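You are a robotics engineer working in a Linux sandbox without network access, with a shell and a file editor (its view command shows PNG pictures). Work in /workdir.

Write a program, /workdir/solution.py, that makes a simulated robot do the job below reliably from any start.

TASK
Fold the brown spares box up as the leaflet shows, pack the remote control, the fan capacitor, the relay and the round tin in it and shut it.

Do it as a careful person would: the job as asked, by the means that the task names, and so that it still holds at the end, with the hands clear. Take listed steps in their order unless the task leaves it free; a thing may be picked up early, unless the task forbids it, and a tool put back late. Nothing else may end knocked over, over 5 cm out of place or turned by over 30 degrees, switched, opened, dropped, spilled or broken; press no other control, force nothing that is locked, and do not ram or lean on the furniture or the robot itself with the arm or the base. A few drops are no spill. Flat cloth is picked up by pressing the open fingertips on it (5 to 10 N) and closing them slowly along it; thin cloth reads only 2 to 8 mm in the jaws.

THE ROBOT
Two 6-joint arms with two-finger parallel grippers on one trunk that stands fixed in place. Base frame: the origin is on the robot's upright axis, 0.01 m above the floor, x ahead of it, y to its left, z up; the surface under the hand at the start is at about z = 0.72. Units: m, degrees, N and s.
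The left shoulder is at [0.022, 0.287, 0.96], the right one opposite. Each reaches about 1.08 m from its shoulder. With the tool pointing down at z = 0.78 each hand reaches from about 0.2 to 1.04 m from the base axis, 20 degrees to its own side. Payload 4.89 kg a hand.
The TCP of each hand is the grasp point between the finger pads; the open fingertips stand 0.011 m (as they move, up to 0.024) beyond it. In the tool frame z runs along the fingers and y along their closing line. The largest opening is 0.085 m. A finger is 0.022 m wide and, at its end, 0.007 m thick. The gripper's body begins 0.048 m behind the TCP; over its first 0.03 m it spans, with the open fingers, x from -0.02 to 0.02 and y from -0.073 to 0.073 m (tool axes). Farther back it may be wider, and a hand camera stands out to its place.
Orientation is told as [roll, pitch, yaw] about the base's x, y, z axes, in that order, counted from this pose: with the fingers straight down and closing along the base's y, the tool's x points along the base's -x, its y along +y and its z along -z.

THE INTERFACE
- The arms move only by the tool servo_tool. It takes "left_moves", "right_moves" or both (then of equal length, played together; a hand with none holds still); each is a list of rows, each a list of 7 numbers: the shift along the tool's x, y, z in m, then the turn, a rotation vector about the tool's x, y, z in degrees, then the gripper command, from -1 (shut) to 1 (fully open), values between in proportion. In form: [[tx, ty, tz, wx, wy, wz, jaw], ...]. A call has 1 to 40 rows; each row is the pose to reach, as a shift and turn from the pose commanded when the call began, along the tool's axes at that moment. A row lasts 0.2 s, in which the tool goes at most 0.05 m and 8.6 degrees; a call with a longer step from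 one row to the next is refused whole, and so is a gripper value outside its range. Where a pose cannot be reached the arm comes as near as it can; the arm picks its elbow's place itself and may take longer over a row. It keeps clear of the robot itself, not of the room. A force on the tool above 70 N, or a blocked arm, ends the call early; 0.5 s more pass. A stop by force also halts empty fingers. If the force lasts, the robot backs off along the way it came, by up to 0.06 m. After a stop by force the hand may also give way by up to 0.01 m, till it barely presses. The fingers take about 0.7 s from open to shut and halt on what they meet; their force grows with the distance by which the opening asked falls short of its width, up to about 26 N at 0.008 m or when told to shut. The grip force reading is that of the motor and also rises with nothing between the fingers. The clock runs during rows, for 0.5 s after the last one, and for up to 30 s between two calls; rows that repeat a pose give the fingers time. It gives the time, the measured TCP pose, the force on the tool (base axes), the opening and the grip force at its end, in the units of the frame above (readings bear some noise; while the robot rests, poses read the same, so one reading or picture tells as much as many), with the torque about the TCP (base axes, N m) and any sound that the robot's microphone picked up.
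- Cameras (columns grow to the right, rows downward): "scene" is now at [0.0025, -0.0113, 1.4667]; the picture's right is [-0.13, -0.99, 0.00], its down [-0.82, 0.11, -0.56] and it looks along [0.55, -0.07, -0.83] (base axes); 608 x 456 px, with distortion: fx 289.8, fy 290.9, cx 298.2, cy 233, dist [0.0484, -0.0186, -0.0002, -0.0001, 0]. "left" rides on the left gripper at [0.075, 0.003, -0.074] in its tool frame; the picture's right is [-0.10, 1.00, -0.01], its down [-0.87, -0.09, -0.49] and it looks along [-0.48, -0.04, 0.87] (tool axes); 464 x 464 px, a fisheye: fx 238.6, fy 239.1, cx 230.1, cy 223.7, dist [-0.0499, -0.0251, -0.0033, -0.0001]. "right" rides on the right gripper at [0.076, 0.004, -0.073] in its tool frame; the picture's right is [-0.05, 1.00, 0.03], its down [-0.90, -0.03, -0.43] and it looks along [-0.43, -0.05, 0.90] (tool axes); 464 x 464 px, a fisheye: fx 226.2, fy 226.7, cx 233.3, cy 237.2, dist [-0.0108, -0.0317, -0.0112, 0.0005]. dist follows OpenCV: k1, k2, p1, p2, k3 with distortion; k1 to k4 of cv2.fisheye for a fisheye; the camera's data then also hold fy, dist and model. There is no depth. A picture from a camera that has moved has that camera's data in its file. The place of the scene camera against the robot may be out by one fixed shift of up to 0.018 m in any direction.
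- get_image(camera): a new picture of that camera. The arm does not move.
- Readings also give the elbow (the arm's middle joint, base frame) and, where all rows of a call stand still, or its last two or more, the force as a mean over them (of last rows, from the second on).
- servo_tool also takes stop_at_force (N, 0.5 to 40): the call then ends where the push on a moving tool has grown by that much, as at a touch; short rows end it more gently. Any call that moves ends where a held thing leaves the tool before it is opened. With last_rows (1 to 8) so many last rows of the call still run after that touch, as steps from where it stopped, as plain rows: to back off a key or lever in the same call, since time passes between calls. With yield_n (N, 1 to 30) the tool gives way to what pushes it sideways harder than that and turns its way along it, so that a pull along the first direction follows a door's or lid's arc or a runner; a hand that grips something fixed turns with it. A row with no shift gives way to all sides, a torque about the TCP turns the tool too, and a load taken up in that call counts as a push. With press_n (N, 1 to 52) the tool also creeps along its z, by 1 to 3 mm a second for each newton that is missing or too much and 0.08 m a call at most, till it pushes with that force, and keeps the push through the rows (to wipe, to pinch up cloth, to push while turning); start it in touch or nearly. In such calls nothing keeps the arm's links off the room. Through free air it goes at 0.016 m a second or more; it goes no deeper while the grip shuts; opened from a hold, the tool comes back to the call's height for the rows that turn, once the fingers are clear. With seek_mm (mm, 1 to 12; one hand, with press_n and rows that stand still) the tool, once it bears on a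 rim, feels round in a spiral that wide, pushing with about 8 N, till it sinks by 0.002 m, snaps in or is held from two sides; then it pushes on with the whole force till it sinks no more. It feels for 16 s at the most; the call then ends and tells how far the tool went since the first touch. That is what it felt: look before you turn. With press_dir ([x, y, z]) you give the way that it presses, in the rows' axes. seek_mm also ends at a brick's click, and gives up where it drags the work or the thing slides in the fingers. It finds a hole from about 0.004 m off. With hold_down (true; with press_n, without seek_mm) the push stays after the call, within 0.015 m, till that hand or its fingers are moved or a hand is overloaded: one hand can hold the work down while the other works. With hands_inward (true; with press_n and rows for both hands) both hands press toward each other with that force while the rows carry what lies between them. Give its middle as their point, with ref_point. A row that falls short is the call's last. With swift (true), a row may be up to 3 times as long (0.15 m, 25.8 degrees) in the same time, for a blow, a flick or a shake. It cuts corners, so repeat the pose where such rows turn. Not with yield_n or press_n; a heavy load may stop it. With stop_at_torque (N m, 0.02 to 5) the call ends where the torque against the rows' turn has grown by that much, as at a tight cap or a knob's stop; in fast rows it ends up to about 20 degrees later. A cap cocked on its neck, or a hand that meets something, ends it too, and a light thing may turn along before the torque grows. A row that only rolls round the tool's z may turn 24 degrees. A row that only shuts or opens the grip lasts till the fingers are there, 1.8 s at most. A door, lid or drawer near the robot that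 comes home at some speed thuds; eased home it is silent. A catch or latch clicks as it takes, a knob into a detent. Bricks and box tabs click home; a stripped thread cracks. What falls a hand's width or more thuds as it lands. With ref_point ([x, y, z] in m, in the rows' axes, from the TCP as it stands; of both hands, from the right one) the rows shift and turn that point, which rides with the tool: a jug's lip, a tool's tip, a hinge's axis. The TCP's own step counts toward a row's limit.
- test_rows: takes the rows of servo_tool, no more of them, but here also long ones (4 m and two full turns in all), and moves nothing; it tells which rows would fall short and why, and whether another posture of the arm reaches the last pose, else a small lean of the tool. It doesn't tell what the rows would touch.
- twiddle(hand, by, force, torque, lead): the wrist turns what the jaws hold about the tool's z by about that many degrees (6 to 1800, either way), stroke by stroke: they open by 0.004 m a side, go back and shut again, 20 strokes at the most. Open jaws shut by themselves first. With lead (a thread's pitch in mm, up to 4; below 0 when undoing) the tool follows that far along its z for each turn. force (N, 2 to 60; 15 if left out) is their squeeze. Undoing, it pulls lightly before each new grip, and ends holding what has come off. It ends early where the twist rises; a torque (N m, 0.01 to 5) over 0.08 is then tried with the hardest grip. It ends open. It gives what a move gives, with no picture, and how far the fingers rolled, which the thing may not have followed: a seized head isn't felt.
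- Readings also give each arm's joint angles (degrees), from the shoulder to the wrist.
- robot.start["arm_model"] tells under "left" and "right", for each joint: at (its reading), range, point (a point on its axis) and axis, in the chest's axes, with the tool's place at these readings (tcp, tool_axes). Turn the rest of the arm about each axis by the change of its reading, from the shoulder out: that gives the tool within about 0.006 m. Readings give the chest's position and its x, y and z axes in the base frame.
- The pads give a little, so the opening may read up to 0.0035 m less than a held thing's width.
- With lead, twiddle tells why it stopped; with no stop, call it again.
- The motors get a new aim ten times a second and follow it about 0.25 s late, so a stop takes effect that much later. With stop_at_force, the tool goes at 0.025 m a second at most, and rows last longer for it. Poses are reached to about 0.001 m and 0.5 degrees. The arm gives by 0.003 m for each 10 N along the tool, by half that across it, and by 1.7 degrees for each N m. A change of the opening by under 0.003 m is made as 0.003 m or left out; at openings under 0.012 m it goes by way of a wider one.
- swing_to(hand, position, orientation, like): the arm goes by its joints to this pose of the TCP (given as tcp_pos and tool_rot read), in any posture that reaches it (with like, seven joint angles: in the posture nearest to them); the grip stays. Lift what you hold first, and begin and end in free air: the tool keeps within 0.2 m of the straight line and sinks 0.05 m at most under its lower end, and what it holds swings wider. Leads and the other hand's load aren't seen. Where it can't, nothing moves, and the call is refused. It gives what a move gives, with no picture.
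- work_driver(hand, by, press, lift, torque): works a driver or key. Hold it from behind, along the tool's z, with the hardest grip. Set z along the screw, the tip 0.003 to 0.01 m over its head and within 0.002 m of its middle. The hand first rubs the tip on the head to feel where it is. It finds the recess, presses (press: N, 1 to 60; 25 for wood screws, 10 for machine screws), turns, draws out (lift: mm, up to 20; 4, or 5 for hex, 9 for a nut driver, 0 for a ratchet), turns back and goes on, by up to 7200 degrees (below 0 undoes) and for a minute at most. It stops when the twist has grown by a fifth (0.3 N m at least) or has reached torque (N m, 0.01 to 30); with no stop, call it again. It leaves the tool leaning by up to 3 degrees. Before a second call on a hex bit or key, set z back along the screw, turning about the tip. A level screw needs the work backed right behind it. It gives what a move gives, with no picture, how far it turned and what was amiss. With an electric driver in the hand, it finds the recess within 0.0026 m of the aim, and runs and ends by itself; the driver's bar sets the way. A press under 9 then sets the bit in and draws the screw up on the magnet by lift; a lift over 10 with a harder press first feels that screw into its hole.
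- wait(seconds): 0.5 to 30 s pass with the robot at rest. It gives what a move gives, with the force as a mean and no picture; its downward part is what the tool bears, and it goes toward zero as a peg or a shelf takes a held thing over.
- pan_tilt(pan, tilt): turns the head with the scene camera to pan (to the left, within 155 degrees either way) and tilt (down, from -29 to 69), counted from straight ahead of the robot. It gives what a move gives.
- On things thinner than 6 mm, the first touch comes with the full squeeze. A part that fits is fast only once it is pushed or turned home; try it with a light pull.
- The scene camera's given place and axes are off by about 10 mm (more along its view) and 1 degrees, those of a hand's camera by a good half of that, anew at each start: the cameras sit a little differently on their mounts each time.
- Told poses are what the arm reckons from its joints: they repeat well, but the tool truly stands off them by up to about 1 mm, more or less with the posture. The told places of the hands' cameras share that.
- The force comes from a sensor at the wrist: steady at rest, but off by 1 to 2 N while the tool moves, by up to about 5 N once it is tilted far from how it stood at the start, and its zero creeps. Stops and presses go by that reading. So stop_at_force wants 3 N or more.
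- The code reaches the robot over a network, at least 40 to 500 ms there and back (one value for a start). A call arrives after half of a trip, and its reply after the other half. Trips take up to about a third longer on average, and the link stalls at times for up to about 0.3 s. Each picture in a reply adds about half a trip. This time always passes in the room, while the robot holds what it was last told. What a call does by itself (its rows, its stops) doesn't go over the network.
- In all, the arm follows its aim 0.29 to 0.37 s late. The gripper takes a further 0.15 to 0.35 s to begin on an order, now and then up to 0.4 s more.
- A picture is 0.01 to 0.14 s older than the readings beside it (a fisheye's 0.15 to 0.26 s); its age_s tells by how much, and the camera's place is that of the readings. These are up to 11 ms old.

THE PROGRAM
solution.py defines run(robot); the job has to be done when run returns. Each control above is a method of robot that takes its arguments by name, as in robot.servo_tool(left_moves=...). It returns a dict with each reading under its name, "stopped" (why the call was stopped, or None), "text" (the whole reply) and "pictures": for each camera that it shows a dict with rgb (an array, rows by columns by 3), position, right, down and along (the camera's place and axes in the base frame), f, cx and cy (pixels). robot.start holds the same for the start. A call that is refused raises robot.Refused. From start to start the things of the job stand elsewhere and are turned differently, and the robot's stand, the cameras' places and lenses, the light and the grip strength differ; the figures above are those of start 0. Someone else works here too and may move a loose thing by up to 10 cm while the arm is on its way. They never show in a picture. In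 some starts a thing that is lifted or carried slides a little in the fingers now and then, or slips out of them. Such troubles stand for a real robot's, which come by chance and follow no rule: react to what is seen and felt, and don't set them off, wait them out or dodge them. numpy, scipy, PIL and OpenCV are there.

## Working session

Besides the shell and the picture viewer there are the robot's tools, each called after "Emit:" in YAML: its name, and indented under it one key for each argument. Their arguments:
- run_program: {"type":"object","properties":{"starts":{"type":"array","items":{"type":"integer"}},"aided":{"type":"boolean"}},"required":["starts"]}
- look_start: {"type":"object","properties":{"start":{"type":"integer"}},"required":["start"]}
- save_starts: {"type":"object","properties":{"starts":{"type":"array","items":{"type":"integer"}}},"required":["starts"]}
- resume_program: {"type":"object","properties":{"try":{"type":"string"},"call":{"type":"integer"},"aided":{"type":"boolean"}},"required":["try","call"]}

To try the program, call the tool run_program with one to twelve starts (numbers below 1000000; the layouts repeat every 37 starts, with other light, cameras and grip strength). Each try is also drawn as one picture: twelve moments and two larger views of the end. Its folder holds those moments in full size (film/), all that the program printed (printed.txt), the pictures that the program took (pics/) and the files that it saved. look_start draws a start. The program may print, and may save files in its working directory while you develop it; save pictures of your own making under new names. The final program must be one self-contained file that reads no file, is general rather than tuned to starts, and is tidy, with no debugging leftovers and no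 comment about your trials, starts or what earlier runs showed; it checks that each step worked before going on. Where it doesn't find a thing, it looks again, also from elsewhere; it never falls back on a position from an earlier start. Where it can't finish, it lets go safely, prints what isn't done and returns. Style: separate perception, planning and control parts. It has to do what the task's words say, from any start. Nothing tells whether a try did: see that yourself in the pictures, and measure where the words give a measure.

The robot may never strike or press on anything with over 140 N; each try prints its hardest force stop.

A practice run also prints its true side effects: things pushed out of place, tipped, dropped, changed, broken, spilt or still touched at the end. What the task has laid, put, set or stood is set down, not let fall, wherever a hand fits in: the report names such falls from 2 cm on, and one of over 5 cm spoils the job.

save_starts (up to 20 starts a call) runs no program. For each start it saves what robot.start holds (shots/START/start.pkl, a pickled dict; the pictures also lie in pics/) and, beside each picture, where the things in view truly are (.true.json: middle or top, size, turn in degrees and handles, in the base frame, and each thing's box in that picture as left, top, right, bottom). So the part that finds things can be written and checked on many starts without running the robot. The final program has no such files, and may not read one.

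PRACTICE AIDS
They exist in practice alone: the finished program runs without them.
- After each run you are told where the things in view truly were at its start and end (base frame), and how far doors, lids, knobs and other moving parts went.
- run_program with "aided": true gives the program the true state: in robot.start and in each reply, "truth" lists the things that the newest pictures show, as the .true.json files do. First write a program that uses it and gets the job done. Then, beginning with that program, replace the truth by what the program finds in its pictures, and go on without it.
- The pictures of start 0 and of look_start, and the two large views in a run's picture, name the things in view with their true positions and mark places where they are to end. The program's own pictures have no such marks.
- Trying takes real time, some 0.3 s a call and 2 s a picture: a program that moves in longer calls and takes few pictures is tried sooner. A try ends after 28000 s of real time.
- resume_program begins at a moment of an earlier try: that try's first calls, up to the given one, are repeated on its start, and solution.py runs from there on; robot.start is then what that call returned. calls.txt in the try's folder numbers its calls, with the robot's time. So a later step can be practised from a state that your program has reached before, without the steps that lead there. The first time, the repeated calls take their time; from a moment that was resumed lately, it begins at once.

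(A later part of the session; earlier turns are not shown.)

```bash
cd /workdir && cat src/1_perception.py src/2_items.py
```

```text
# ======================================================================================
# Perception
# ======================================================================================

TABLE_GUESS = 725.0
CARD_WARMTH, GAUDY, GLARE = 0.3, 2.4, 205


def unclipped(rgb):
    """A picture with the red put back that overexposed card has lost."""
    red, green, blue = np.moveaxis(rgb, -1, 0)
    clipped = np.clip((red / max(np.percentile(red, 99), 205) - 0.96) / 0.025, 0, 1)
    return np.dstack([red + clipped * np.maximum(1.17 * green - red, 0), green, blue]).astype(np.float32)


class View:
    """A picture and its camera; mount is a correction (shift, turn) in the camera's own axes."""

    def __init__(self, picture, robot_balls, mount=np.zeros(6)):
        self.picture, self.mount = picture, mount
        self.told = Frame(np.array(picture["position"]) * 1000,
                          np.column_stack([unit(np.array(picture[k])) for k in ("right", "down", "along")]))
        self.raw = cv2.GaussianBlur(np.asarray(picture["rgb"], np.float32), (0, 0), 0.7)
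        self.rgb = unclipped(self.raw) + 4
        self.focal = np.array([picture["f"], picture.get("fy", picture["f"])])
        self.centre = np.array([picture["cx"], picture["cy"]])
        self.dist = np.array(picture.get("dist", np.zeros(5)), float)
        self.fisheye = picture.get("model") == "fisheye"
        self.warmth = np.log((self.rgb[..., 0] + 8) / (self.rgb[..., 2] + 8))
        self.clear = self.clear_pixels(robot_balls)

    @property
    def camera(self):
        return self.told(Frame(self.mount[:3], turn(self.mount[3:], 1)))

    def tones(self):
        """The picture on a scale that spreads both its shadows and its highlights."""
        return np.log(self.raw + 15) + (self.raw / max(float(np.percentile(self.raw, 99)), 210)) ** 3

    def project(self, points):
        x, y, z = np.moveaxis(self.camera.inverse()(points), -1, 0)
        k, off_axis = self.dist, np.hypot(x, y) + 1e-9
        if self.fisheye:
            angle = np.arctan2(off_axis, z)
            radius = np.where(angle < 1.15, angle * np.polyval([*k[::-1], 1], angle ** 2), 9)
        else:
            slope = off_axis / np.maximum(z, 1)
            radius = np.where(slope < 1.5, slope * np.polyval([k[4], k[1], k[0], 1], slope ** 2), 9)
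        return self.centre + self.focal * np.stack([x, y], -1) * (radius / off_axis)[..., None]

    def rays(self, pixels):
        lens = cv2.fisheye if self.fisheye else cv2
        flat = lens.undistortPoints(((pixels - self.centre) / self.focal)[:, None], np.eye(3), self.dist)[:, 0]
        return unit(np.c_[flat, np.ones(len(flat))]) @ self.camera.R.T

    def clear_pixels(self, robot_balls):
        """One where the picture shows the room, zero at its rim and where the robot is in the way."""
        height, width = self.warmth.shape
        pixels = grid((1.5, width), (1.5, height), 0, 4)[..., :2]
        in_lens = np.linalg.norm((pixels - self.centre) / self.focal, axis=-1) < (0.96 if self.fisheye else 2)
        clear = np.zeros(in_lens.shape, np.float32)
        clear[in_lens] = ~hidden(self.camera.o, self.rays(pixels[in_lens]), robot_balls)
        return cv2.resize(np.pad(clear[1:-1, 1:-1], 1), (width, height))

    def shows(self, pixels):
        return sample(self.clear, pixels.reshape(len(pixels), -1, 2)).reshape(pixels.shape[:-1]) > 0.9

    def values(self, image, points):
        """An image's values at a two-dimensional array of points, and where the picture shows them."""
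        pixels = self.project(points)
        return sample(image, pixels), self.shows(pixels)


def sample(image, pixels):
    """An image's values at a two-dimensional array of pixels."""
    return cv2.remap(image, pixels.astype(np.float32), None, cv2.INTER_LINEAR)


def grid(x_range, y_range, z, cell):
    x, y = np.meshgrid(np.arange(*x_range, cell), np.arange(*y_range, cell))
    return np.stack([x, y, np.full(x.shape, z)], -1).astype(float)


def find_blank(view, table):
    """The best match of the flat blank anywhere on the table, with a score of up to one."""
    cell, half = 6.0, 60
    points = grid((-250, 1500), (-1100, 1400), table + CARD, cell)
    warmth, seen = view.values(cv2.medianBlur(view.warmth, 3), points)
    bright = seen & (view.values(view.rgb[..., 1], points)[0] > 70)
    if bright.sum() < 500:
        return 0.0, None
    card_level = np.sort(warmth[bright])[-min(900, bright.sum() // 4)]
    brown = np.clip((warmth - card_level) / CARD_WARMTH * 4 + 2, -1, 1)
    evidence = np.where(seen, np.where(bright, brown, -1), 0).astype(np.float32)
    best = (0.0, None)
    for yaw in range(-180, 180, 5):
        shape = np.zeros((2 * half + 1,) * 2, np.uint8)
        for panel in PANELS.values():
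            cv2.fillConvexPoly(shape, np.int32(np.round(panel.outline @ turn(Z, yaw)[:2, :2].T / cell + half)), 1)
        rim = cv2.dilate(shape, np.ones((9, 9))) - shape
        scores = cv2.matchTemplate(evidence, np.float32(shape / shape.sum() - rim / rim.sum()) / 2, cv2.TM_CCORR)
        _, score, _, (column, row) = cv2.minMaxLoc(scores)
        if score > best[0]:
            x, y, _ = points[row + half, column + half]
            best = (score, Box(x=x, y=y, z=table, yaw=yaw))
    return best


class Contour:
    """The points of the box model that make an edge in a view."""

    def __init__(self, box, view):
        self.view, self.edges = view, np.arange(len(EDGE_POINTS))
        eye, middles = view.camera.o, box.rim()
        edge_seen, top_seen = (((box.rim(way) - middles) * (eye - middles)).sum(1) > 0 for way in (EDGE_OUTWARD, Z))
        self.corners = np.outer(np.where(edge_seen == top_seen, -CARD / 2, CARD / 2), Z)
        self.pixels, along, within = (view.project(box.rim(offsets)) for offsets in (
            self.corners, self.corners + np.cross(EDGE_OUTWARD, Z), -EDGE_OUTWARD * CARD / 2))
        self.normals = unit(along - self.pixels)[:, ::-1] * (1, -1)
        self.normals *= np.sign((self.normals * (self.pixels - within)).sum(1))[:, None]
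        beyond = [box.depth(eye, view.rays(self.pixels + self.normals * out)) for out in (1, 4)]
        self.against_room = np.isinf(np.minimum(*beyond))
        self.keep((beyond[0] > np.linalg.norm(middles - eye, axis=1) + 8) & view.shows(self.pixels))

    def keep(self, chosen):
        for name in ("edges", "corners", "pixels", "normals", "against_room"):
            setattr(self, name, getattr(self, name)[chosen])

    def profiles(self, image, offsets):
        return sample(image, self.pixels[:, None] + self.normals[:, None] * offsets[:, None])

    def snap(self, reach):
        """Moves the outer contour, within reach pixels, to where brown ends or, in glare, to any change of colour."""
        self.keep(self.against_room)
        self.count = len(self.pixels)
        if not self.count:
            return self
        offsets = np.arange(-reach - 3, reach + 3.1, 0.5)
        warmth, rgb, raw = (self.profiles(image, offsets) for image in (self.view.warmth, self.view.rgb, self.view.raw))
        neutral = np.median(warmth[:, -3:])
        brown = rgb[..., 0] - np.exp(neutral) * rgb[..., 2]
        drop = np.maximum(brown[:, 5:-7] - brown[:, 7:-5], 0)
        inside, outside = (warmth[:, :-12] - neutral) / CARD_WARMTH, (warmth[:, 12:] - neutral) / CARD_WARMTH
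        likely = drop * (inside > 0.25) * (outside < 0.65) * (inside - outside > 0.25)
        bright = raw[:, :-12, 1] > GLARE
        glared = bright[:, 0] & ((inside - outside).max(1) < 0.4)
        drop[glared] = np.linalg.norm(raw[:, 5:-7] - raw[:, 7:-5], axis=2)[glared]
        likely[glared] = (drop * bright)[glared]
        offsets = offsets[6:-6]
        peak = offsets[(likely / (1 + (offsets / reach) ** 2)).argmax(1)]
        weights = drop ** 2 * (abs(offsets - peak[:, None]) < 1.6) + 1e-9
        self.pixels = self.pixels + self.normals * (weights @ offsets / weights.sum(1))[:, None]
        self.keep(likely.max(1) > 2)
        return self

    def errors(self, box):
        return ((self.view.project(box.rim(self.corners, self.edges)) - self.pixels) * self.normals).sum(1)


def fit(box, views, spreads, mounts=(), reaches=(12, 6, 3, 3)):
    """Fits the box's outer contour to pictures.

    spreads names the values that may change, each with its likely error; mounts are camera
    corrections to fit in place. Gives the box and the share of the contour that each view confirms.
    """
    names = list(spreads)
    prior = np.array([box[name] for name in names] + [0.0] * 6 * len(mounts))
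    scale = np.array(list(spreads.values()) + [6, 6, 6, 0.7, 0.7, 0.7] * len(mounts), float)
    values = np.concatenate([prior[:len(names)], *mounts])

    def unpack(values):
        for mount, fitted in zip(mounts, values[len(names):].reshape(-1, 6)):
            mount[:] = fitted
        return box.changed(**dict(zip(names, values)))

    def residuals(values, tolerance):
        fitted = unpack(values)
        errors = np.concatenate([contour.errors(fitted) for contour in contours])
        tempered = np.sign(errors) * tolerance * np.sqrt(np.log1p((errors / tolerance) ** 2))
        return np.r_[tempered, (values - prior) / scale]

    for reach in reaches:
        contours = [Contour(unpack(values), view).snap(reach) for view in views]
        values = least_squares(residuals, values, x_scale=scale, args=[reach / 4], max_nfev=12).x
    fitted = unpack(values)
    return fitted, [(abs(contour.errors(fitted)) < 1.2).sum() / max(contour.count, 25) for contour in contours]


def search_box(box, *views):
    """The place near the believed one where the box's outer contour suits some pictures best."""
    middles = box.frame(grid((-120, 121), (-120, 121), 0, 8).reshape(-1, 1, 3))
    yaws = box["yaw"] + np.arange(-32, 33, 4)
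    scores = np.zeros((len(yaws), len(middles)))
    for view in views:
        contour = Contour(box, view)
        contour.keep(contour.against_room)
        if len(contour.pixels) < 10:
            continue
        eye = view.camera.o
        distances = np.linalg.norm(box.rim()[contour.edges] - eye, axis=1)[:, None]
        inner, outer = (box.frame.inverse()(eye + distances * view.rays(contour.pixels + contour.normals * out))
                        for out in (-7, 7))
        for yaw, score in zip(yaws, scores):
            (card, seen), (room, also_seen) = (view.values(view.warmth, middles + points @ turn(Z, yaw).T)
                                               for points in (inner, outer))
            score += (np.clip(card - room, -CARD_WARMTH / 2, CARD_WARMTH / 2) * seen * also_seen).sum(1)
    x, y, _ = middles[scores.max(0).argmax(), 0]
    return box.changed(x=x, y=y, yaw=yaws[scores.max(1).argmax()]) if scores.any() else box


def crease_angle(box, view, name):
    """The angle of a crease at which the panels beyond it cover the card in a picture and end at sharp edges."""
    angles, edges = np.arange(-15.0, box[name] + 30, 1.5), edges_beyond(name)
    boxes = [box.changed(**{name: angle}) for angle in angles]
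    sweep = np.array([folded.rim(edges=edges) for folded in boxes])
    travel = np.linalg.norm(sweep[-1] - sweep[0], axis=1)
    outermost = np.argsort(-travel)[:np.sum(travel > 0.55 * travel.max())]
    outermost = outermost[::1 + len(outermost) // 25]
    pixels = view.project(sweep[:, outermost]).reshape(-1, 2)
    pixels = pixels[view.shows(pixels)]
    if not len(pixels):
        return 0.0
    rays, brown = view.rays(pixels), brownness(box, view, pixels)
    shades = np.log(view.rgb.mean(2) + 15)

    def score(folded):
        contour = Contour(folded, view)
        contour.keep(np.isin(contour.edges, edges[outermost]))
        covered = brown @ np.isfinite(folded.depth(view.camera.o, rays))
        if not len(contour.pixels):
            return covered
        slopes = abs(np.diff(contour.profiles(shades, np.arange(-1.5, 5, 3))))
        return covered + 4 * np.clip((slopes[:, 0] - slopes[:, 1]) / 0.15, 0, 1).sum()

    return max(boxes, key=score)[name]


def brownness(box, view, pixels):
    """From -1 where pixels have the colour of the room round the box to 1 where they have the card's.

    Pixels in deep shade, far gaudier than card or pale with sheen tell nothing.
    """
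    contour = Contour(box, view)
    contour.keep(contour.against_room)
    card, room = np.median(contour.profiles(view.rgb, np.array([-6.0, 6.0])), 0)
    warmth, (red, _, blue) = (sample(image, pixels[None])[0].T for image in (view.warmth, view.rgb))
    tint = (warmth - np.median(contour.profiles(view.warmth, np.array([6.0])))) / CARD_WARMTH
    sheen = (blue > 1.15 * max(card[2], room[2])) | (red > 245)
    return np.clip(4 * tint - 2, sheen - 1.0, 1) * np.clip(red / max(25, card[0] / 5) - 1, 0, 1) * (tint < GAUDY)


def locate(box, view, loose, unknown):
    """The box as a picture shows it, or None. Loose creases may be a little off, unknown ones anywhere."""
    place = dict(x=6, y=6, yaw=2)
    for search in (False, True):
        found, _ = fit(search_box(box, view) if search else box, [view], place, reaches=(12, 6))
        for name in unknown:
            found = found.changed(**{name: crease_angle(found, view, name)})
        found, (share,) = fit(found, [view], {**place, **dict.fromkeys(loose, 1.5)}, reaches=(6, 3, 3))
        if share > 0.6:
            return found
    return None


LEAFLET_SIZE, LEAFLET_LEAN = np.array([110.0, 428.0, 304.0]), 29.0
DRAWINGS = np.array([(0, y, z) for z, row in ((228, range(-164, 165, 82)), (138, range(-164, 165, 82)),
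                                              (49, (-123, 41, 164))) for y in row])


def find_leaflet(views, box):
    """The block that holds the leaflet, a white sheet with rows of drawings that leans back on its stand."""
    corners = np.array(list(itertools.product([0], (-40, 40), (-30, 30))))[:, None]
    along, edge = (np.arange(8) - 3.5) / 8, np.full(8, 0.5)
    rim = np.c_[np.zeros(32), np.r_[along, along, edge, -edge], np.r_[edge, -edge, along, along]]
    lighter, darker = (np.vstack([*(DRAWINGS + share * corners), rim * (LEAFLET_SIZE + beyond) + Z * LEAFLET_SIZE / 2])
                       for share, beyond in ((1, -20), (0.35, 20)))

    def scores(feet, R):
        total = 0.0
        for view in views:
            (light, seen), (dark, also_seen) = (view.values(view.rgb[..., 2], feet + points @ R.T)
                                                for points in (lighter, darker))
            total = total + (np.clip(np.log((light + 8) / (dark + 8)), -0.1, 0.3) * seen * also_seen).sum(1)
        return total

    foot, yaw = box.frame((250, 0, 0)), box["yaw"]
    for cell, span, yaw_span in ((15, 300, 70), (4, 20, 6)):
        feet = foot + grid((-span, span + 1), (-span, span + 1), 0, cell).reshape(-1, 1, 3)
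        feet = feet[box.frame.inverse()(feet[:, 0])[:, 0] > HALF_WIDTH]
        yaws = yaw + np.arange(-yaw_span, yaw_span + 1, cell / 3)
        table = np.array([scores(feet, turn(Z, yaw) @ turn(Y, LEAFLET_LEAN)) for yaw in yaws])
        yaw, foot = yaws[table.max(1).argmax()], feet[table.max(0).argmax(), 0]
    R = turn(Z, yaw) @ turn(Y, LEAFLET_LEAN)
    return Block(Frame(foot + R @ (LEAFLET_SIZE * (0.5, 0, 0.5)), R), LEAFLET_SIZE)


TRAY_HEIGHT, TRAY_FLOOR = 12.0, 4.0


def find_tray(views, box):
    """The block of the blue tray, or None."""
    cell = 3.0
    points = box.frame(grid((-600, 600), (-800, 300), TRAY_HEIGHT * 0.75, cell))
    votes = 0.0
    for view in views:
        warmth, seen = view.values(view.warmth, points)
        lit = seen & (view.values(view.rgb[..., 2], points)[0] > 50)
        if lit.any():
            votes = votes + seen * np.where(lit & (warmth < np.median(warmth[lit]) - 0.2), 1.2, -1.0)
    blue = cv2.morphologyEx(np.uint8(votes > 0), cv2.MORPH_OPEN, np.ones((2, 2)))
    blue = cv2.morphologyEx(blue, cv2.MORPH_CLOSE, np.ones((5, 5)))
    for shape in sorted(cv2.findContours(blue, cv2.RETR_EXTERNAL, cv2.CHAIN_APPROX_SIMPLE)[0],
                        key=cv2.contourArea, reverse=True):
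        (column, row), sides, yaw = cv2.minAreaRect(shape)
        if 140 < min(sides) * cell and max(sides) * cell < 300:
            middle = points[round(row), round(column)] - Z * TRAY_HEIGHT / 4
            return Block(Frame(middle, turn(Z, box["yaw"] + yaw)), np.array([*np.multiply(sides, cell), TRAY_HEIGHT]))
    return None


CELL, SEARCH_REACH, LABEL_SHARE = 1.5, 210.0, 0.9
GOOD_MATCH, SURE_MATCH, GOOD_EDGES = 0.95, 1.1, 0.55


def top_outline(kind, yaw, scale):
    """Points round an item's top, and round the label of a round one, and the normals there; as complex numbers."""
    if kind.round:
        normals = np.exp(2j * np.pi * np.arange(80) / 80)
        points = normals * kind.size[0] / 2 * np.tile([1, LABEL_SHARE], 40)
    else:
        normals = np.repeat([1, 1j, -1, -1j], 20)
        square = normals * (1 + 1j * np.tile(np.linspace(-0.92, 0.92, 20), 4)) / 2
        points = square.real * kind.size[0] + 1j * square.imag * kind.size[1]
    spin = np.exp(1j * np.radians(yaw))
    return points * spin * scale, normals * spin


class Plan:
    """Pictures laid onto the level of an item's top round a point: their colours against the usual, and their edges."""

    def __init__(self, views, kind, middle, reach):
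        self.kind, self.points = kind, middle + grid((-reach, reach), (-reach, reach), 0, CELL)
        colours, edges, count = [], 0.0, 0
        for view in views:
            shades, seen = view.values(view.tones, self.points)
            slopes = np.gradient(shades, CELL, axis=1) + 1j * np.gradient(shades, CELL, axis=0)
            edges = edges + seen * (slopes ** 2).sum(2) / ((abs(slopes) ** 2).sum(2) + 0.075 ** 2)
            colours.append(np.where(seen[..., None], shades - np.median(shades[seen], 0), np.inf))
            count = count + seen
        edges = edges / np.maximum(count, len(views) * 0.7)
        self.edges = np.float32(np.dstack([edges.real, edges.imag]))
        darker = np.maximum(count - 1, 0)[None, ..., None] // 2
        self.colours = np.nan_to_num(np.take_along_axis(np.sort(colours, 0), darker, 0)[0], posinf=0)

    def likeness(self):
        """How well the colour round each point suits the item, and how much print there is."""
        def mean(image):
            return cv2.blur(image, (17, 17))

        tint = cv2.morphologyEx(np.tanh(self.colours @ self.kind.colour), cv2.MORPH_CLOSE, np.ones((7, 7)))
        unaligned = mean(np.linalg.norm(self.edges, axis=2)) - np.linalg.norm(mean(self.edges), axis=2)
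        return 0.4 * mean(tint) + 0.6 * unaligned

    def edge_fits(self, yaw, scale):
        """How well the item's outline follows the edges round each point, up to 1."""
        points, normals = top_outline(self.kind, yaw, scale)
        kernel = np.zeros((91, 91), complex)
        np.add.at(kernel, tuple(np.int32(np.round([points.imag / CELL, points.real / CELL])) + 45), normals ** 2)
        parts = kernel.real / len(points), kernel.imag / len(points)
        return sum(cv2.filter2D(self.edges[..., i], -1, part) for i, part in enumerate(parts))

    def misfit(self, values):
        x, y, yaw, scale = values
        points, normals = top_outline(self.kind, yaw, scale)
        pixels = (np.c_[points.real + x, points.imag + y] - self.points[0, 0, :2]) / CELL
        return (scale - 1) ** 2 - (sample(self.edges, pixels[None])[0] @ (1, -1j) * normals ** 2).real.mean()

    def match(self, bonus, yaws):
        """The score and the block of the item's best match with the edges, given a bonus for each point."""
        matches = []
        for yaw, scale in itertools.product([0] if self.kind.round else yaws, (0.92, 0.98, 1.04)):
            _, score, _, cell = cv2.minMaxLoc(self.edge_fits(yaw, scale) + bonus)
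            matches.append((score, *self.points[cell[::-1]], yaw, scale))
        score, x, y, top, yaw, scale = max(matches)
        simplex = (x, y, yaw, scale) + np.diag([1, 1, 2, 0.03], -1)[:, :4]
        x, y, yaw, scale = minimize(self.misfit, simplex[0], method="Nelder-Mead",
                                    options={"initial_simplex": simplex, "xatol": 0.02}).x
        size = np.multiply(self.kind.size, scale)
        return score, Block(Frame(np.array([x, y, top - size[2] / 2]), turn(Z, 0 if self.kind.round else yaw)), size)


def find_items(views, floor):
    """The items that lie round a point of a level floor: the score, the name and the block of each."""
    plans = {name: Plan(views, kind, floor + Z * kind.size, SEARCH_REACH) for name, kind in ITEMS.items()}
    taken = False
    while plans:
        matches = {name: plan.match(plan.likeness() - 9 * taken, range(0, 180, 3)) for name, plan in plans.items()}
        name, (score, item) = max(matches.items(), key=lambda match: match[1][0])
        if score < GOOD_MATCH:
            break
        yield score, name, item
        taken |= (abs(item.frame.inverse()(plans.pop(name).points)) < item.size / 2 + 10).all(2)


def confirm_item(view, name, item):
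    """An item as a close picture shows it, or None where it doesn't lie as it did."""
    plan = Plan([view], ITEMS[name], item.frame(Z * item.size / 2), 80)
    near = np.linalg.norm((plan.points - item.frame.o)[..., :2], axis=2) < 7
    score, found = plan.match(near - 1.0, turn_between(np.eye(3), item.frame.R)[2] + np.arange(-6, 7, 3))
    return found if score > GOOD_EDGES else None
```

```bash
cd /workdir && cat src/4_planner.py && cat ed.py
```

```text
# ======================================================================================
# Planning: where the box has to stand, which strokes fit, and the ways between them
# ======================================================================================

ARM_GAP, CARD_GAP, SAFE_HEIGHT, VIEW_DISTANCE = 5.0, 18.0, 80.0, 180.0
PARKING = {LEFT: (370,), RIGHT: (-370, -550, -730)}
DETOURS = [Z * rise for rise in (0, 60, 140, 230)] + [
    (aside * cos(way), aside * sin(way), rise)
    for aside in (50, 120, 220) for rise in (20, 90, 200) for way in range(0, 360, 45)]


def clears_card(box, stroke):
    """Whether only the pads meet the card at the end of each move."""
    for move in stroke:
        box = box.changed(**move.folds)
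        pose = box.frame(move.poses[-1])
        if box.clearance(placed(hand_balls(max(round(pose.w), 4))[1], pose)) < -2:
            return False
    return True


def edge_shifts(box, eye, names):
    """The rays from an eye to the box's edges, and how visibly each edge shifts with each named value."""
    points = box.rim()
    rays, distances = unit(points - eye), np.linalg.norm(points - eye, axis=1)
    across = unit(np.cross(rays, box.rim(np.cross(EDGE_OUTWARD, Z)) - points))
    across *= np.sign((across * (box.rim(EDGE_OUTWARD) - points)).sum(1))[:, None]
    beyond = np.min([box.depth(eye, unit(points + across * out - eye)) for out in (3, 8)], 0)
    contrast = np.where(np.isinf(beyond), 1, 0.4 * (beyond > distances + 8))
    shifts = [((box.changed(**{name: box[name] + 1}).rim() - points) * across).sum(1) for name in names]
    return rays, np.transpose(shifts * contrast * np.minimum(1, 250 / distances))


def remoteness(place, other):
    """About how far the corners of the base move between two places of the box."""
    return np.linalg.norm(place.frame.o - other.frame.o) + 1.2 * abs(place["yaw"] - other["yaw"])


def slide_path(box, place):
    """The boxes on the way from one place to another."""
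    return [box.changed(**{key: box[key] + (place[key] - box[key]) * share for key in ("x", "y", "yaw")})
            for share in steps(0, 1, 0.125)]


def within_reach(hand, pose):
    """A pose, shifted toward or away from the shoulder as far as the arm needs."""
    for _ in range(6):
        arm = Arm(hand, pose)
        shift = max(0, 22 - arm.near_slack) - max(0, 12 - arm.far_slack)
        if abs(shift) < 1:
            break
        pose = pose.shifted(*arm.outward * shift)
    return pose


def glide(hand, start, goal):
    """Poses toward a goal, in which the wrist's last joint turns evenly."""
    first_roll, last_roll = Arm(hand, start).roll, Arm(hand, goal).roll
    shift, tilt = goal.p - start.p, swing(start.R[:, 2], goal.R[:, 2])
    poses = []
    for share in steps(0, 1, 1 / max(np.linalg.norm(shift) / 15, abs(last_roll - first_roll) / 8,
                                     np.linalg.norm(tilt) / 6, 1)):
        pose = within_reach(hand, Pose(start.p + shift * share, turn(tilt, share) @ start.R, goal.w))
        excess = first_roll + (last_roll - first_roll) * share - Arm(hand, pose).roll
        poses.append(pose._replace(R=pose.R @ turn(Z, SIGN[hand] * excess)))
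    return poses[:-1] + [goal]


class Planner:
    """Keeps arms and box within reach, clear of each other and clear of what else is on the table."""

    def __init__(self, home, leaflet, tray):
        self.home, self.table, self.tray = home, home["z"], tray
        unsurveyed = Block(home.frame(Frame(np.array([300.0, 650.0, 85.0]), np.eye(3))), np.array([600, 600, 170]))
        self.obstacles = [leaflet.grown(12), unsurveyed]
        self.loaded_tray = [tray.grown((4, 4, 16))] if tray else []
        corners = np.array([(x, y, -1) for x in (-1, 1) for y in (-1, 1)]) / 2
        feet = [home.frame(corners * (2 * HALF_WIDTH, 2 * LID_START, 0)), home.frame([(0, LID_END, 0)]),
                *(block.frame(corners * block.size) for block in (leaflet, tray) if block)]
        self.known_table = cv2.convexHull(np.float32(np.vstack(feet)[:, :2]))
        self.parkings = {hand: [within_reach(hand, Pose(home.frame((-80, y, 290)), axes(), 0)) for y in PARKING[hand]]
                         for hand in HANDS}
        self.awkward = []

    def slack(self, arm, over_tray=False):
        """How far an arm is from the nearest of its limits and of the obstacles."""
        blocks = self.obstacles + ([] if over_tray else self.loaded_tray)
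        return min(arm.far_slack - 8, arm.near_slack - 15, 170 - abs(arm.roll),
                   (arm.body[:, 2] - arm.body[:, 3]).min() - self.table - 2,
                   *(block.clearance(arm.balls) for block in blocks))

    def swept(self, hand, stroke, place):
        """Balls round all that an arm sweeps in a stroke, or None where it can't make the stroke."""
        balls = []
        for pose in (pose for move in stroke for pose in move.poses[:-1:4] + move.poses[-1:]):
            arm = Arm(hand, place.frame(pose))
            if self.slack(arm) < 0:
                return None
            balls.append(arm.body)
        return np.vstack(balls)

    def clears_parked(self, hand, balls):
        """Whether the other hand can park clear of an arm's balls."""
        return any(gap(balls, Arm(OTHER[hand], pose).body) > ARM_GAP for pose in self.parkings[OTHER[hand]])

    def choose(self, place, options):
        """A stroke for each hand that has options, such that the arms keep apart; or None.

        The hand named first is the last to arrive.
        """
        @functools.cache
        def swept(hand, number):
            return self.swept(hand, options[hand][number], place)

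        def possible(hand):
            return ((stroke, swept(hand, number)) for number, stroke in enumerate(options.get(hand, ()))
                    if swept(hand, number) is not None)

        def gets_in(stroke, other_stroke):
            entry, other_pose = place.frame(stroke[0].poses[0]), place.frame(other_stroke[0].poses[-1])
            start, other_arm = self.parking(hand, [other_pose]), Arm(OTHER[hand], other_pose)
            if gap(Arm(hand, start).body, other_arm.body) < CARD_GAP:
                start = within_reach(hand, entry.shifted(z=3 * SAFE_HEIGHT))
            return self.route(hand, start, entry, place.changed(**stroke[0].folds), other_arm)

        hand = next(iter(options))
        for stroke, balls in possible(hand):
            if OTHER[hand] not in options and self.clears_parked(hand, balls):
                return {hand: stroke}
            for other_stroke, other_balls in possible(OTHER[hand]):
                if gap(balls, other_balls) > ARM_GAP and gets_in(stroke, other_stroke):
                    return {hand: stroke, OTHER[hand]: other_stroke}
        return None

    def box_clearance(self, box):
        rim = np.insert(box.rim(), 3, 0, 1)
        return np.array([block.clearance(rim) for block in self.obstacles + self.loaded_tray])

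    def places(self, box):
        """Where the box stands, then the places near its first one that it can slide to; none that proved awkward."""
        yaws = self.home["yaw"] + np.arange(-45, 76, 15) if grips(box) else [box["yaw"]]
        middles = self.home.frame(grid((-120, 121), (-180, 101), 0, 20)).reshape(-1, 3)
        places = [box.changed(x=x, y=y, yaw=yaw) for x, y, _ in middles for yaw in yaws
                  if cv2.pointPolygonTest(self.known_table, (x, y), True) > 55]
        least = np.minimum(self.box_clearance(box) - 1, 0)
        for place in [box, *sorted(places, key=lambda place: remoteness(place, box) + remoteness(place, self.home) / 2)]:
            if (all(remoteness(place, other) > 10 for other in self.awkward)
                    and all((self.box_clearance(passed) >= least).all() for passed in slide_path(box, place)[::-3])):
                yield place

    def stage(self, box, ways):
        """The nearest place for the box at which one of some ways to do a step fits, and the strokes of its phases.

        A way is a list of phases; a phase gives each hand the strokes that it may choose from.
        """
        ways = [[{hand: [stroke for stroke in strokes if clears_card(box, stroke)] for hand, strokes in phase.items()}
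                 for phase in way] for way in ways]
        for place in self.places(box):
            for way in ways:
                chosen = list(itertools.takewhile(bool, (self.choose(place, phase) for phase in way)))
                if len(chosen) == len(way):
                    return place, chosen
        raise Failed("the hands can't get at the box")

    def carrying_hold(self, hand, holds, box, place):
        """The first of some holds that a hand can keep while the box slides to a place, or None."""
        path = [box, *slide_path(box, place)]
        for hold in holds:
            rolls = [Arm(hand, passed.frame(hold[-1].poses[-1])).roll for passed in path]
            sweeps = (self.swept(hand, hold, passed) for passed in path)
            if (np.ptp(rolls) < 180 and clears_card(box, hold[:1])
                    and all(balls is not None and self.clears_parked(hand, balls) for balls in sweeps)):
                return hold
        return None

    def free_looks(self, hand, eye, target, box, other_arm):
        """The poses, with their arms, in which a hand has room to look from an eye at a target."""
        for pose in looking(eye, target):
            arm = Arm(hand, pose)
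            if self.slack(arm) > 0 and min(box.clearance(arm.balls), gap(arm.balls, other_arm.balls)) > 15:
                yield pose, arm

    def viewpoint(self, hand, eye, target, roll, box, other_arm):
        """A pose that looks at a target from as near an eye as the arm allows, its wrist nearest to a roll."""
        outward = unit((eye - SHOULDER[hand]) * (1, 1, 0))
        for shift in (0, -30, 30, -60, 60, -100, 100, -150, 150):
            looks = list(self.free_looks(hand, eye + outward * shift, target, box, other_arm))
            if looks:
                return min(looks, key=lambda look: abs(look[1].roll - roll))[0]
        return None

    def best_viewpoints(self, hand, now, box, creases, other_arm):
        """Poses that show the box's place and some creases, the most telling first and all well apart."""
        rim, roll, ranked = box.rim(), Arm(hand, now).roll, []
        target = np.mean([rim.mean(0)] + [rim[edges_beyond(name)].mean(0) for name in creases], 0)
        height = max(rim[:, 2].max() - self.table, WALL) + VIEW_DISTANCE
        for eye in box.frame(grid((-210, 131), (-280, 281), height, 80)).reshape(-1, 3):
            rays, shifts = edge_shifts(box, eye, ("x", "y", "yaw", *creases))
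            for pose, arm in self.free_looks(hand, eye, target, box, other_arm):
                balls = np.vstack([arm.balls, other_arm.balls])
                seen = (rays @ pose.R @ CAMERA_AXIS > cos(48)) & ~hidden(eye, rays, balls)
                variance = np.trace(np.linalg.inv(shifts[seen].T @ shifts[seen] + 0.01 * np.eye(shifts.shape[1])))
                effort = np.linalg.norm(pose.p - now.p) + 3 * abs(arm.roll - roll)
                ranked.append((np.log(variance) + effort / 2500, eye, pose))
        while ranked:
            _, eye, pose = min(ranked, key=lambda option: option[0])
            ranked = [option for option in ranked if np.linalg.norm(option[1] - eye) > 100]
            yield pose

    def transfer(self, box, options):
        """The nearest place for the box at which a hand can make one of some grasps; that hand and the grasp."""
        def reaches(hand, pose):
            arms = [Arm(hand, pose.shifted(z=rise)) for rise in (0, SAFE_HEIGHT)]
            return all(self.slack(arm, True) > 0 and self.clears_parked(hand, arm.body) for arm in arms)

        options = [(hand, pick, put) for hand in (RIGHT, LEFT) for _, pick, put in options if reaches(hand, pick)]
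        for place in self.places(box):
            fitting = [(abs(Arm(hand, pick).roll - Arm(hand, place.frame(put)).roll) + 400 * (hand == LEFT), hand, pick, put)
                       for hand, pick, put in options if reaches(hand, place.frame(put))]
            if fitting:
                return place, *min(fitting, key=lambda option: option[0])[1:]
        raise Failed("no hand reaches both the item and the box")

    def parking(self, hand, other_poses):
        """A pose high up on a hand's own side of the work, well clear of some poses of the other hand."""
        def room(pose):
            return min([gap(Arm(hand, pose).body, Arm(OTHER[hand], other).body) for other in other_poses] + [120])

        return max(self.parkings[hand], key=room)

    def route(self, hand, start, goal, box, other_arm):
        """A free way up from a start and across to a goal, or to above a low one; or None."""
        def has_room(arm, margin=0.0):
            apart = min(gap(arm.body, other_arm.balls), gap(arm.hand, other_arm.balls) - margin)
            return min(self.slack(arm, True), apart) > -4

        def free(pose):
            margin = min([CARD_GAP] + [np.linalg.norm(pose.p - end.p) / 5 for end in (start, goal)])
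            arm = Arm(hand, pose)
            return has_room(arm, margin) and all(card.clearance(arm.balls) > margin - 2 for card in cards)

        def ways_out(end):
            rises = steps(0, max(0, self.table + SAFE_HEIGHT - end.tip[2]), 10)
            lift = (within_reach(hand, end.shifted(z=rise)) for rise in rises)
            *_, top = end, *itertools.takewhile(lambda pose: has_room(Arm(hand, pose)), lift)
            for detour in DETOURS:
                poses = glide(hand, top, within_reach(hand, top.shifted(*detour)))
                if all(map(free, poses)):
                    yield [top] + poses

        ends = np.vstack([Arm(hand, end).balls for end in (start, goal)])
        cards = [box] + [variant for variant in box.variants() if variant.clearance(ends) > 5]
        for out, back in zip(ways_out(start), ways_out(goal)):
            across = glide(hand, out[-1], back[-1])
            if all(map(free, across)):
                return out + across + back[::-1]
        return None
import glob
def sub(f,a,b,n=1):
    f=glob.glob(f'src/{f}*')[0] if len(f)==1 else f; s=open(f).read(); assert s.count(a)==n or (n==0 and a in s),(f,s.count(a),a); open(f,'w').write(s.replace(a,b))
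def between(f,a,b,new):
    f=glob.glob(f'src/{f}*')[0] if len(f)==1 else f; s=open(f).read(); assert s.count(a)==1,(s.count(a),a); i=s.index(a); j=s.index(b,i+len(a)) if b else len(s); open(f,'w').write(s[:i]+new+s[j:])
```

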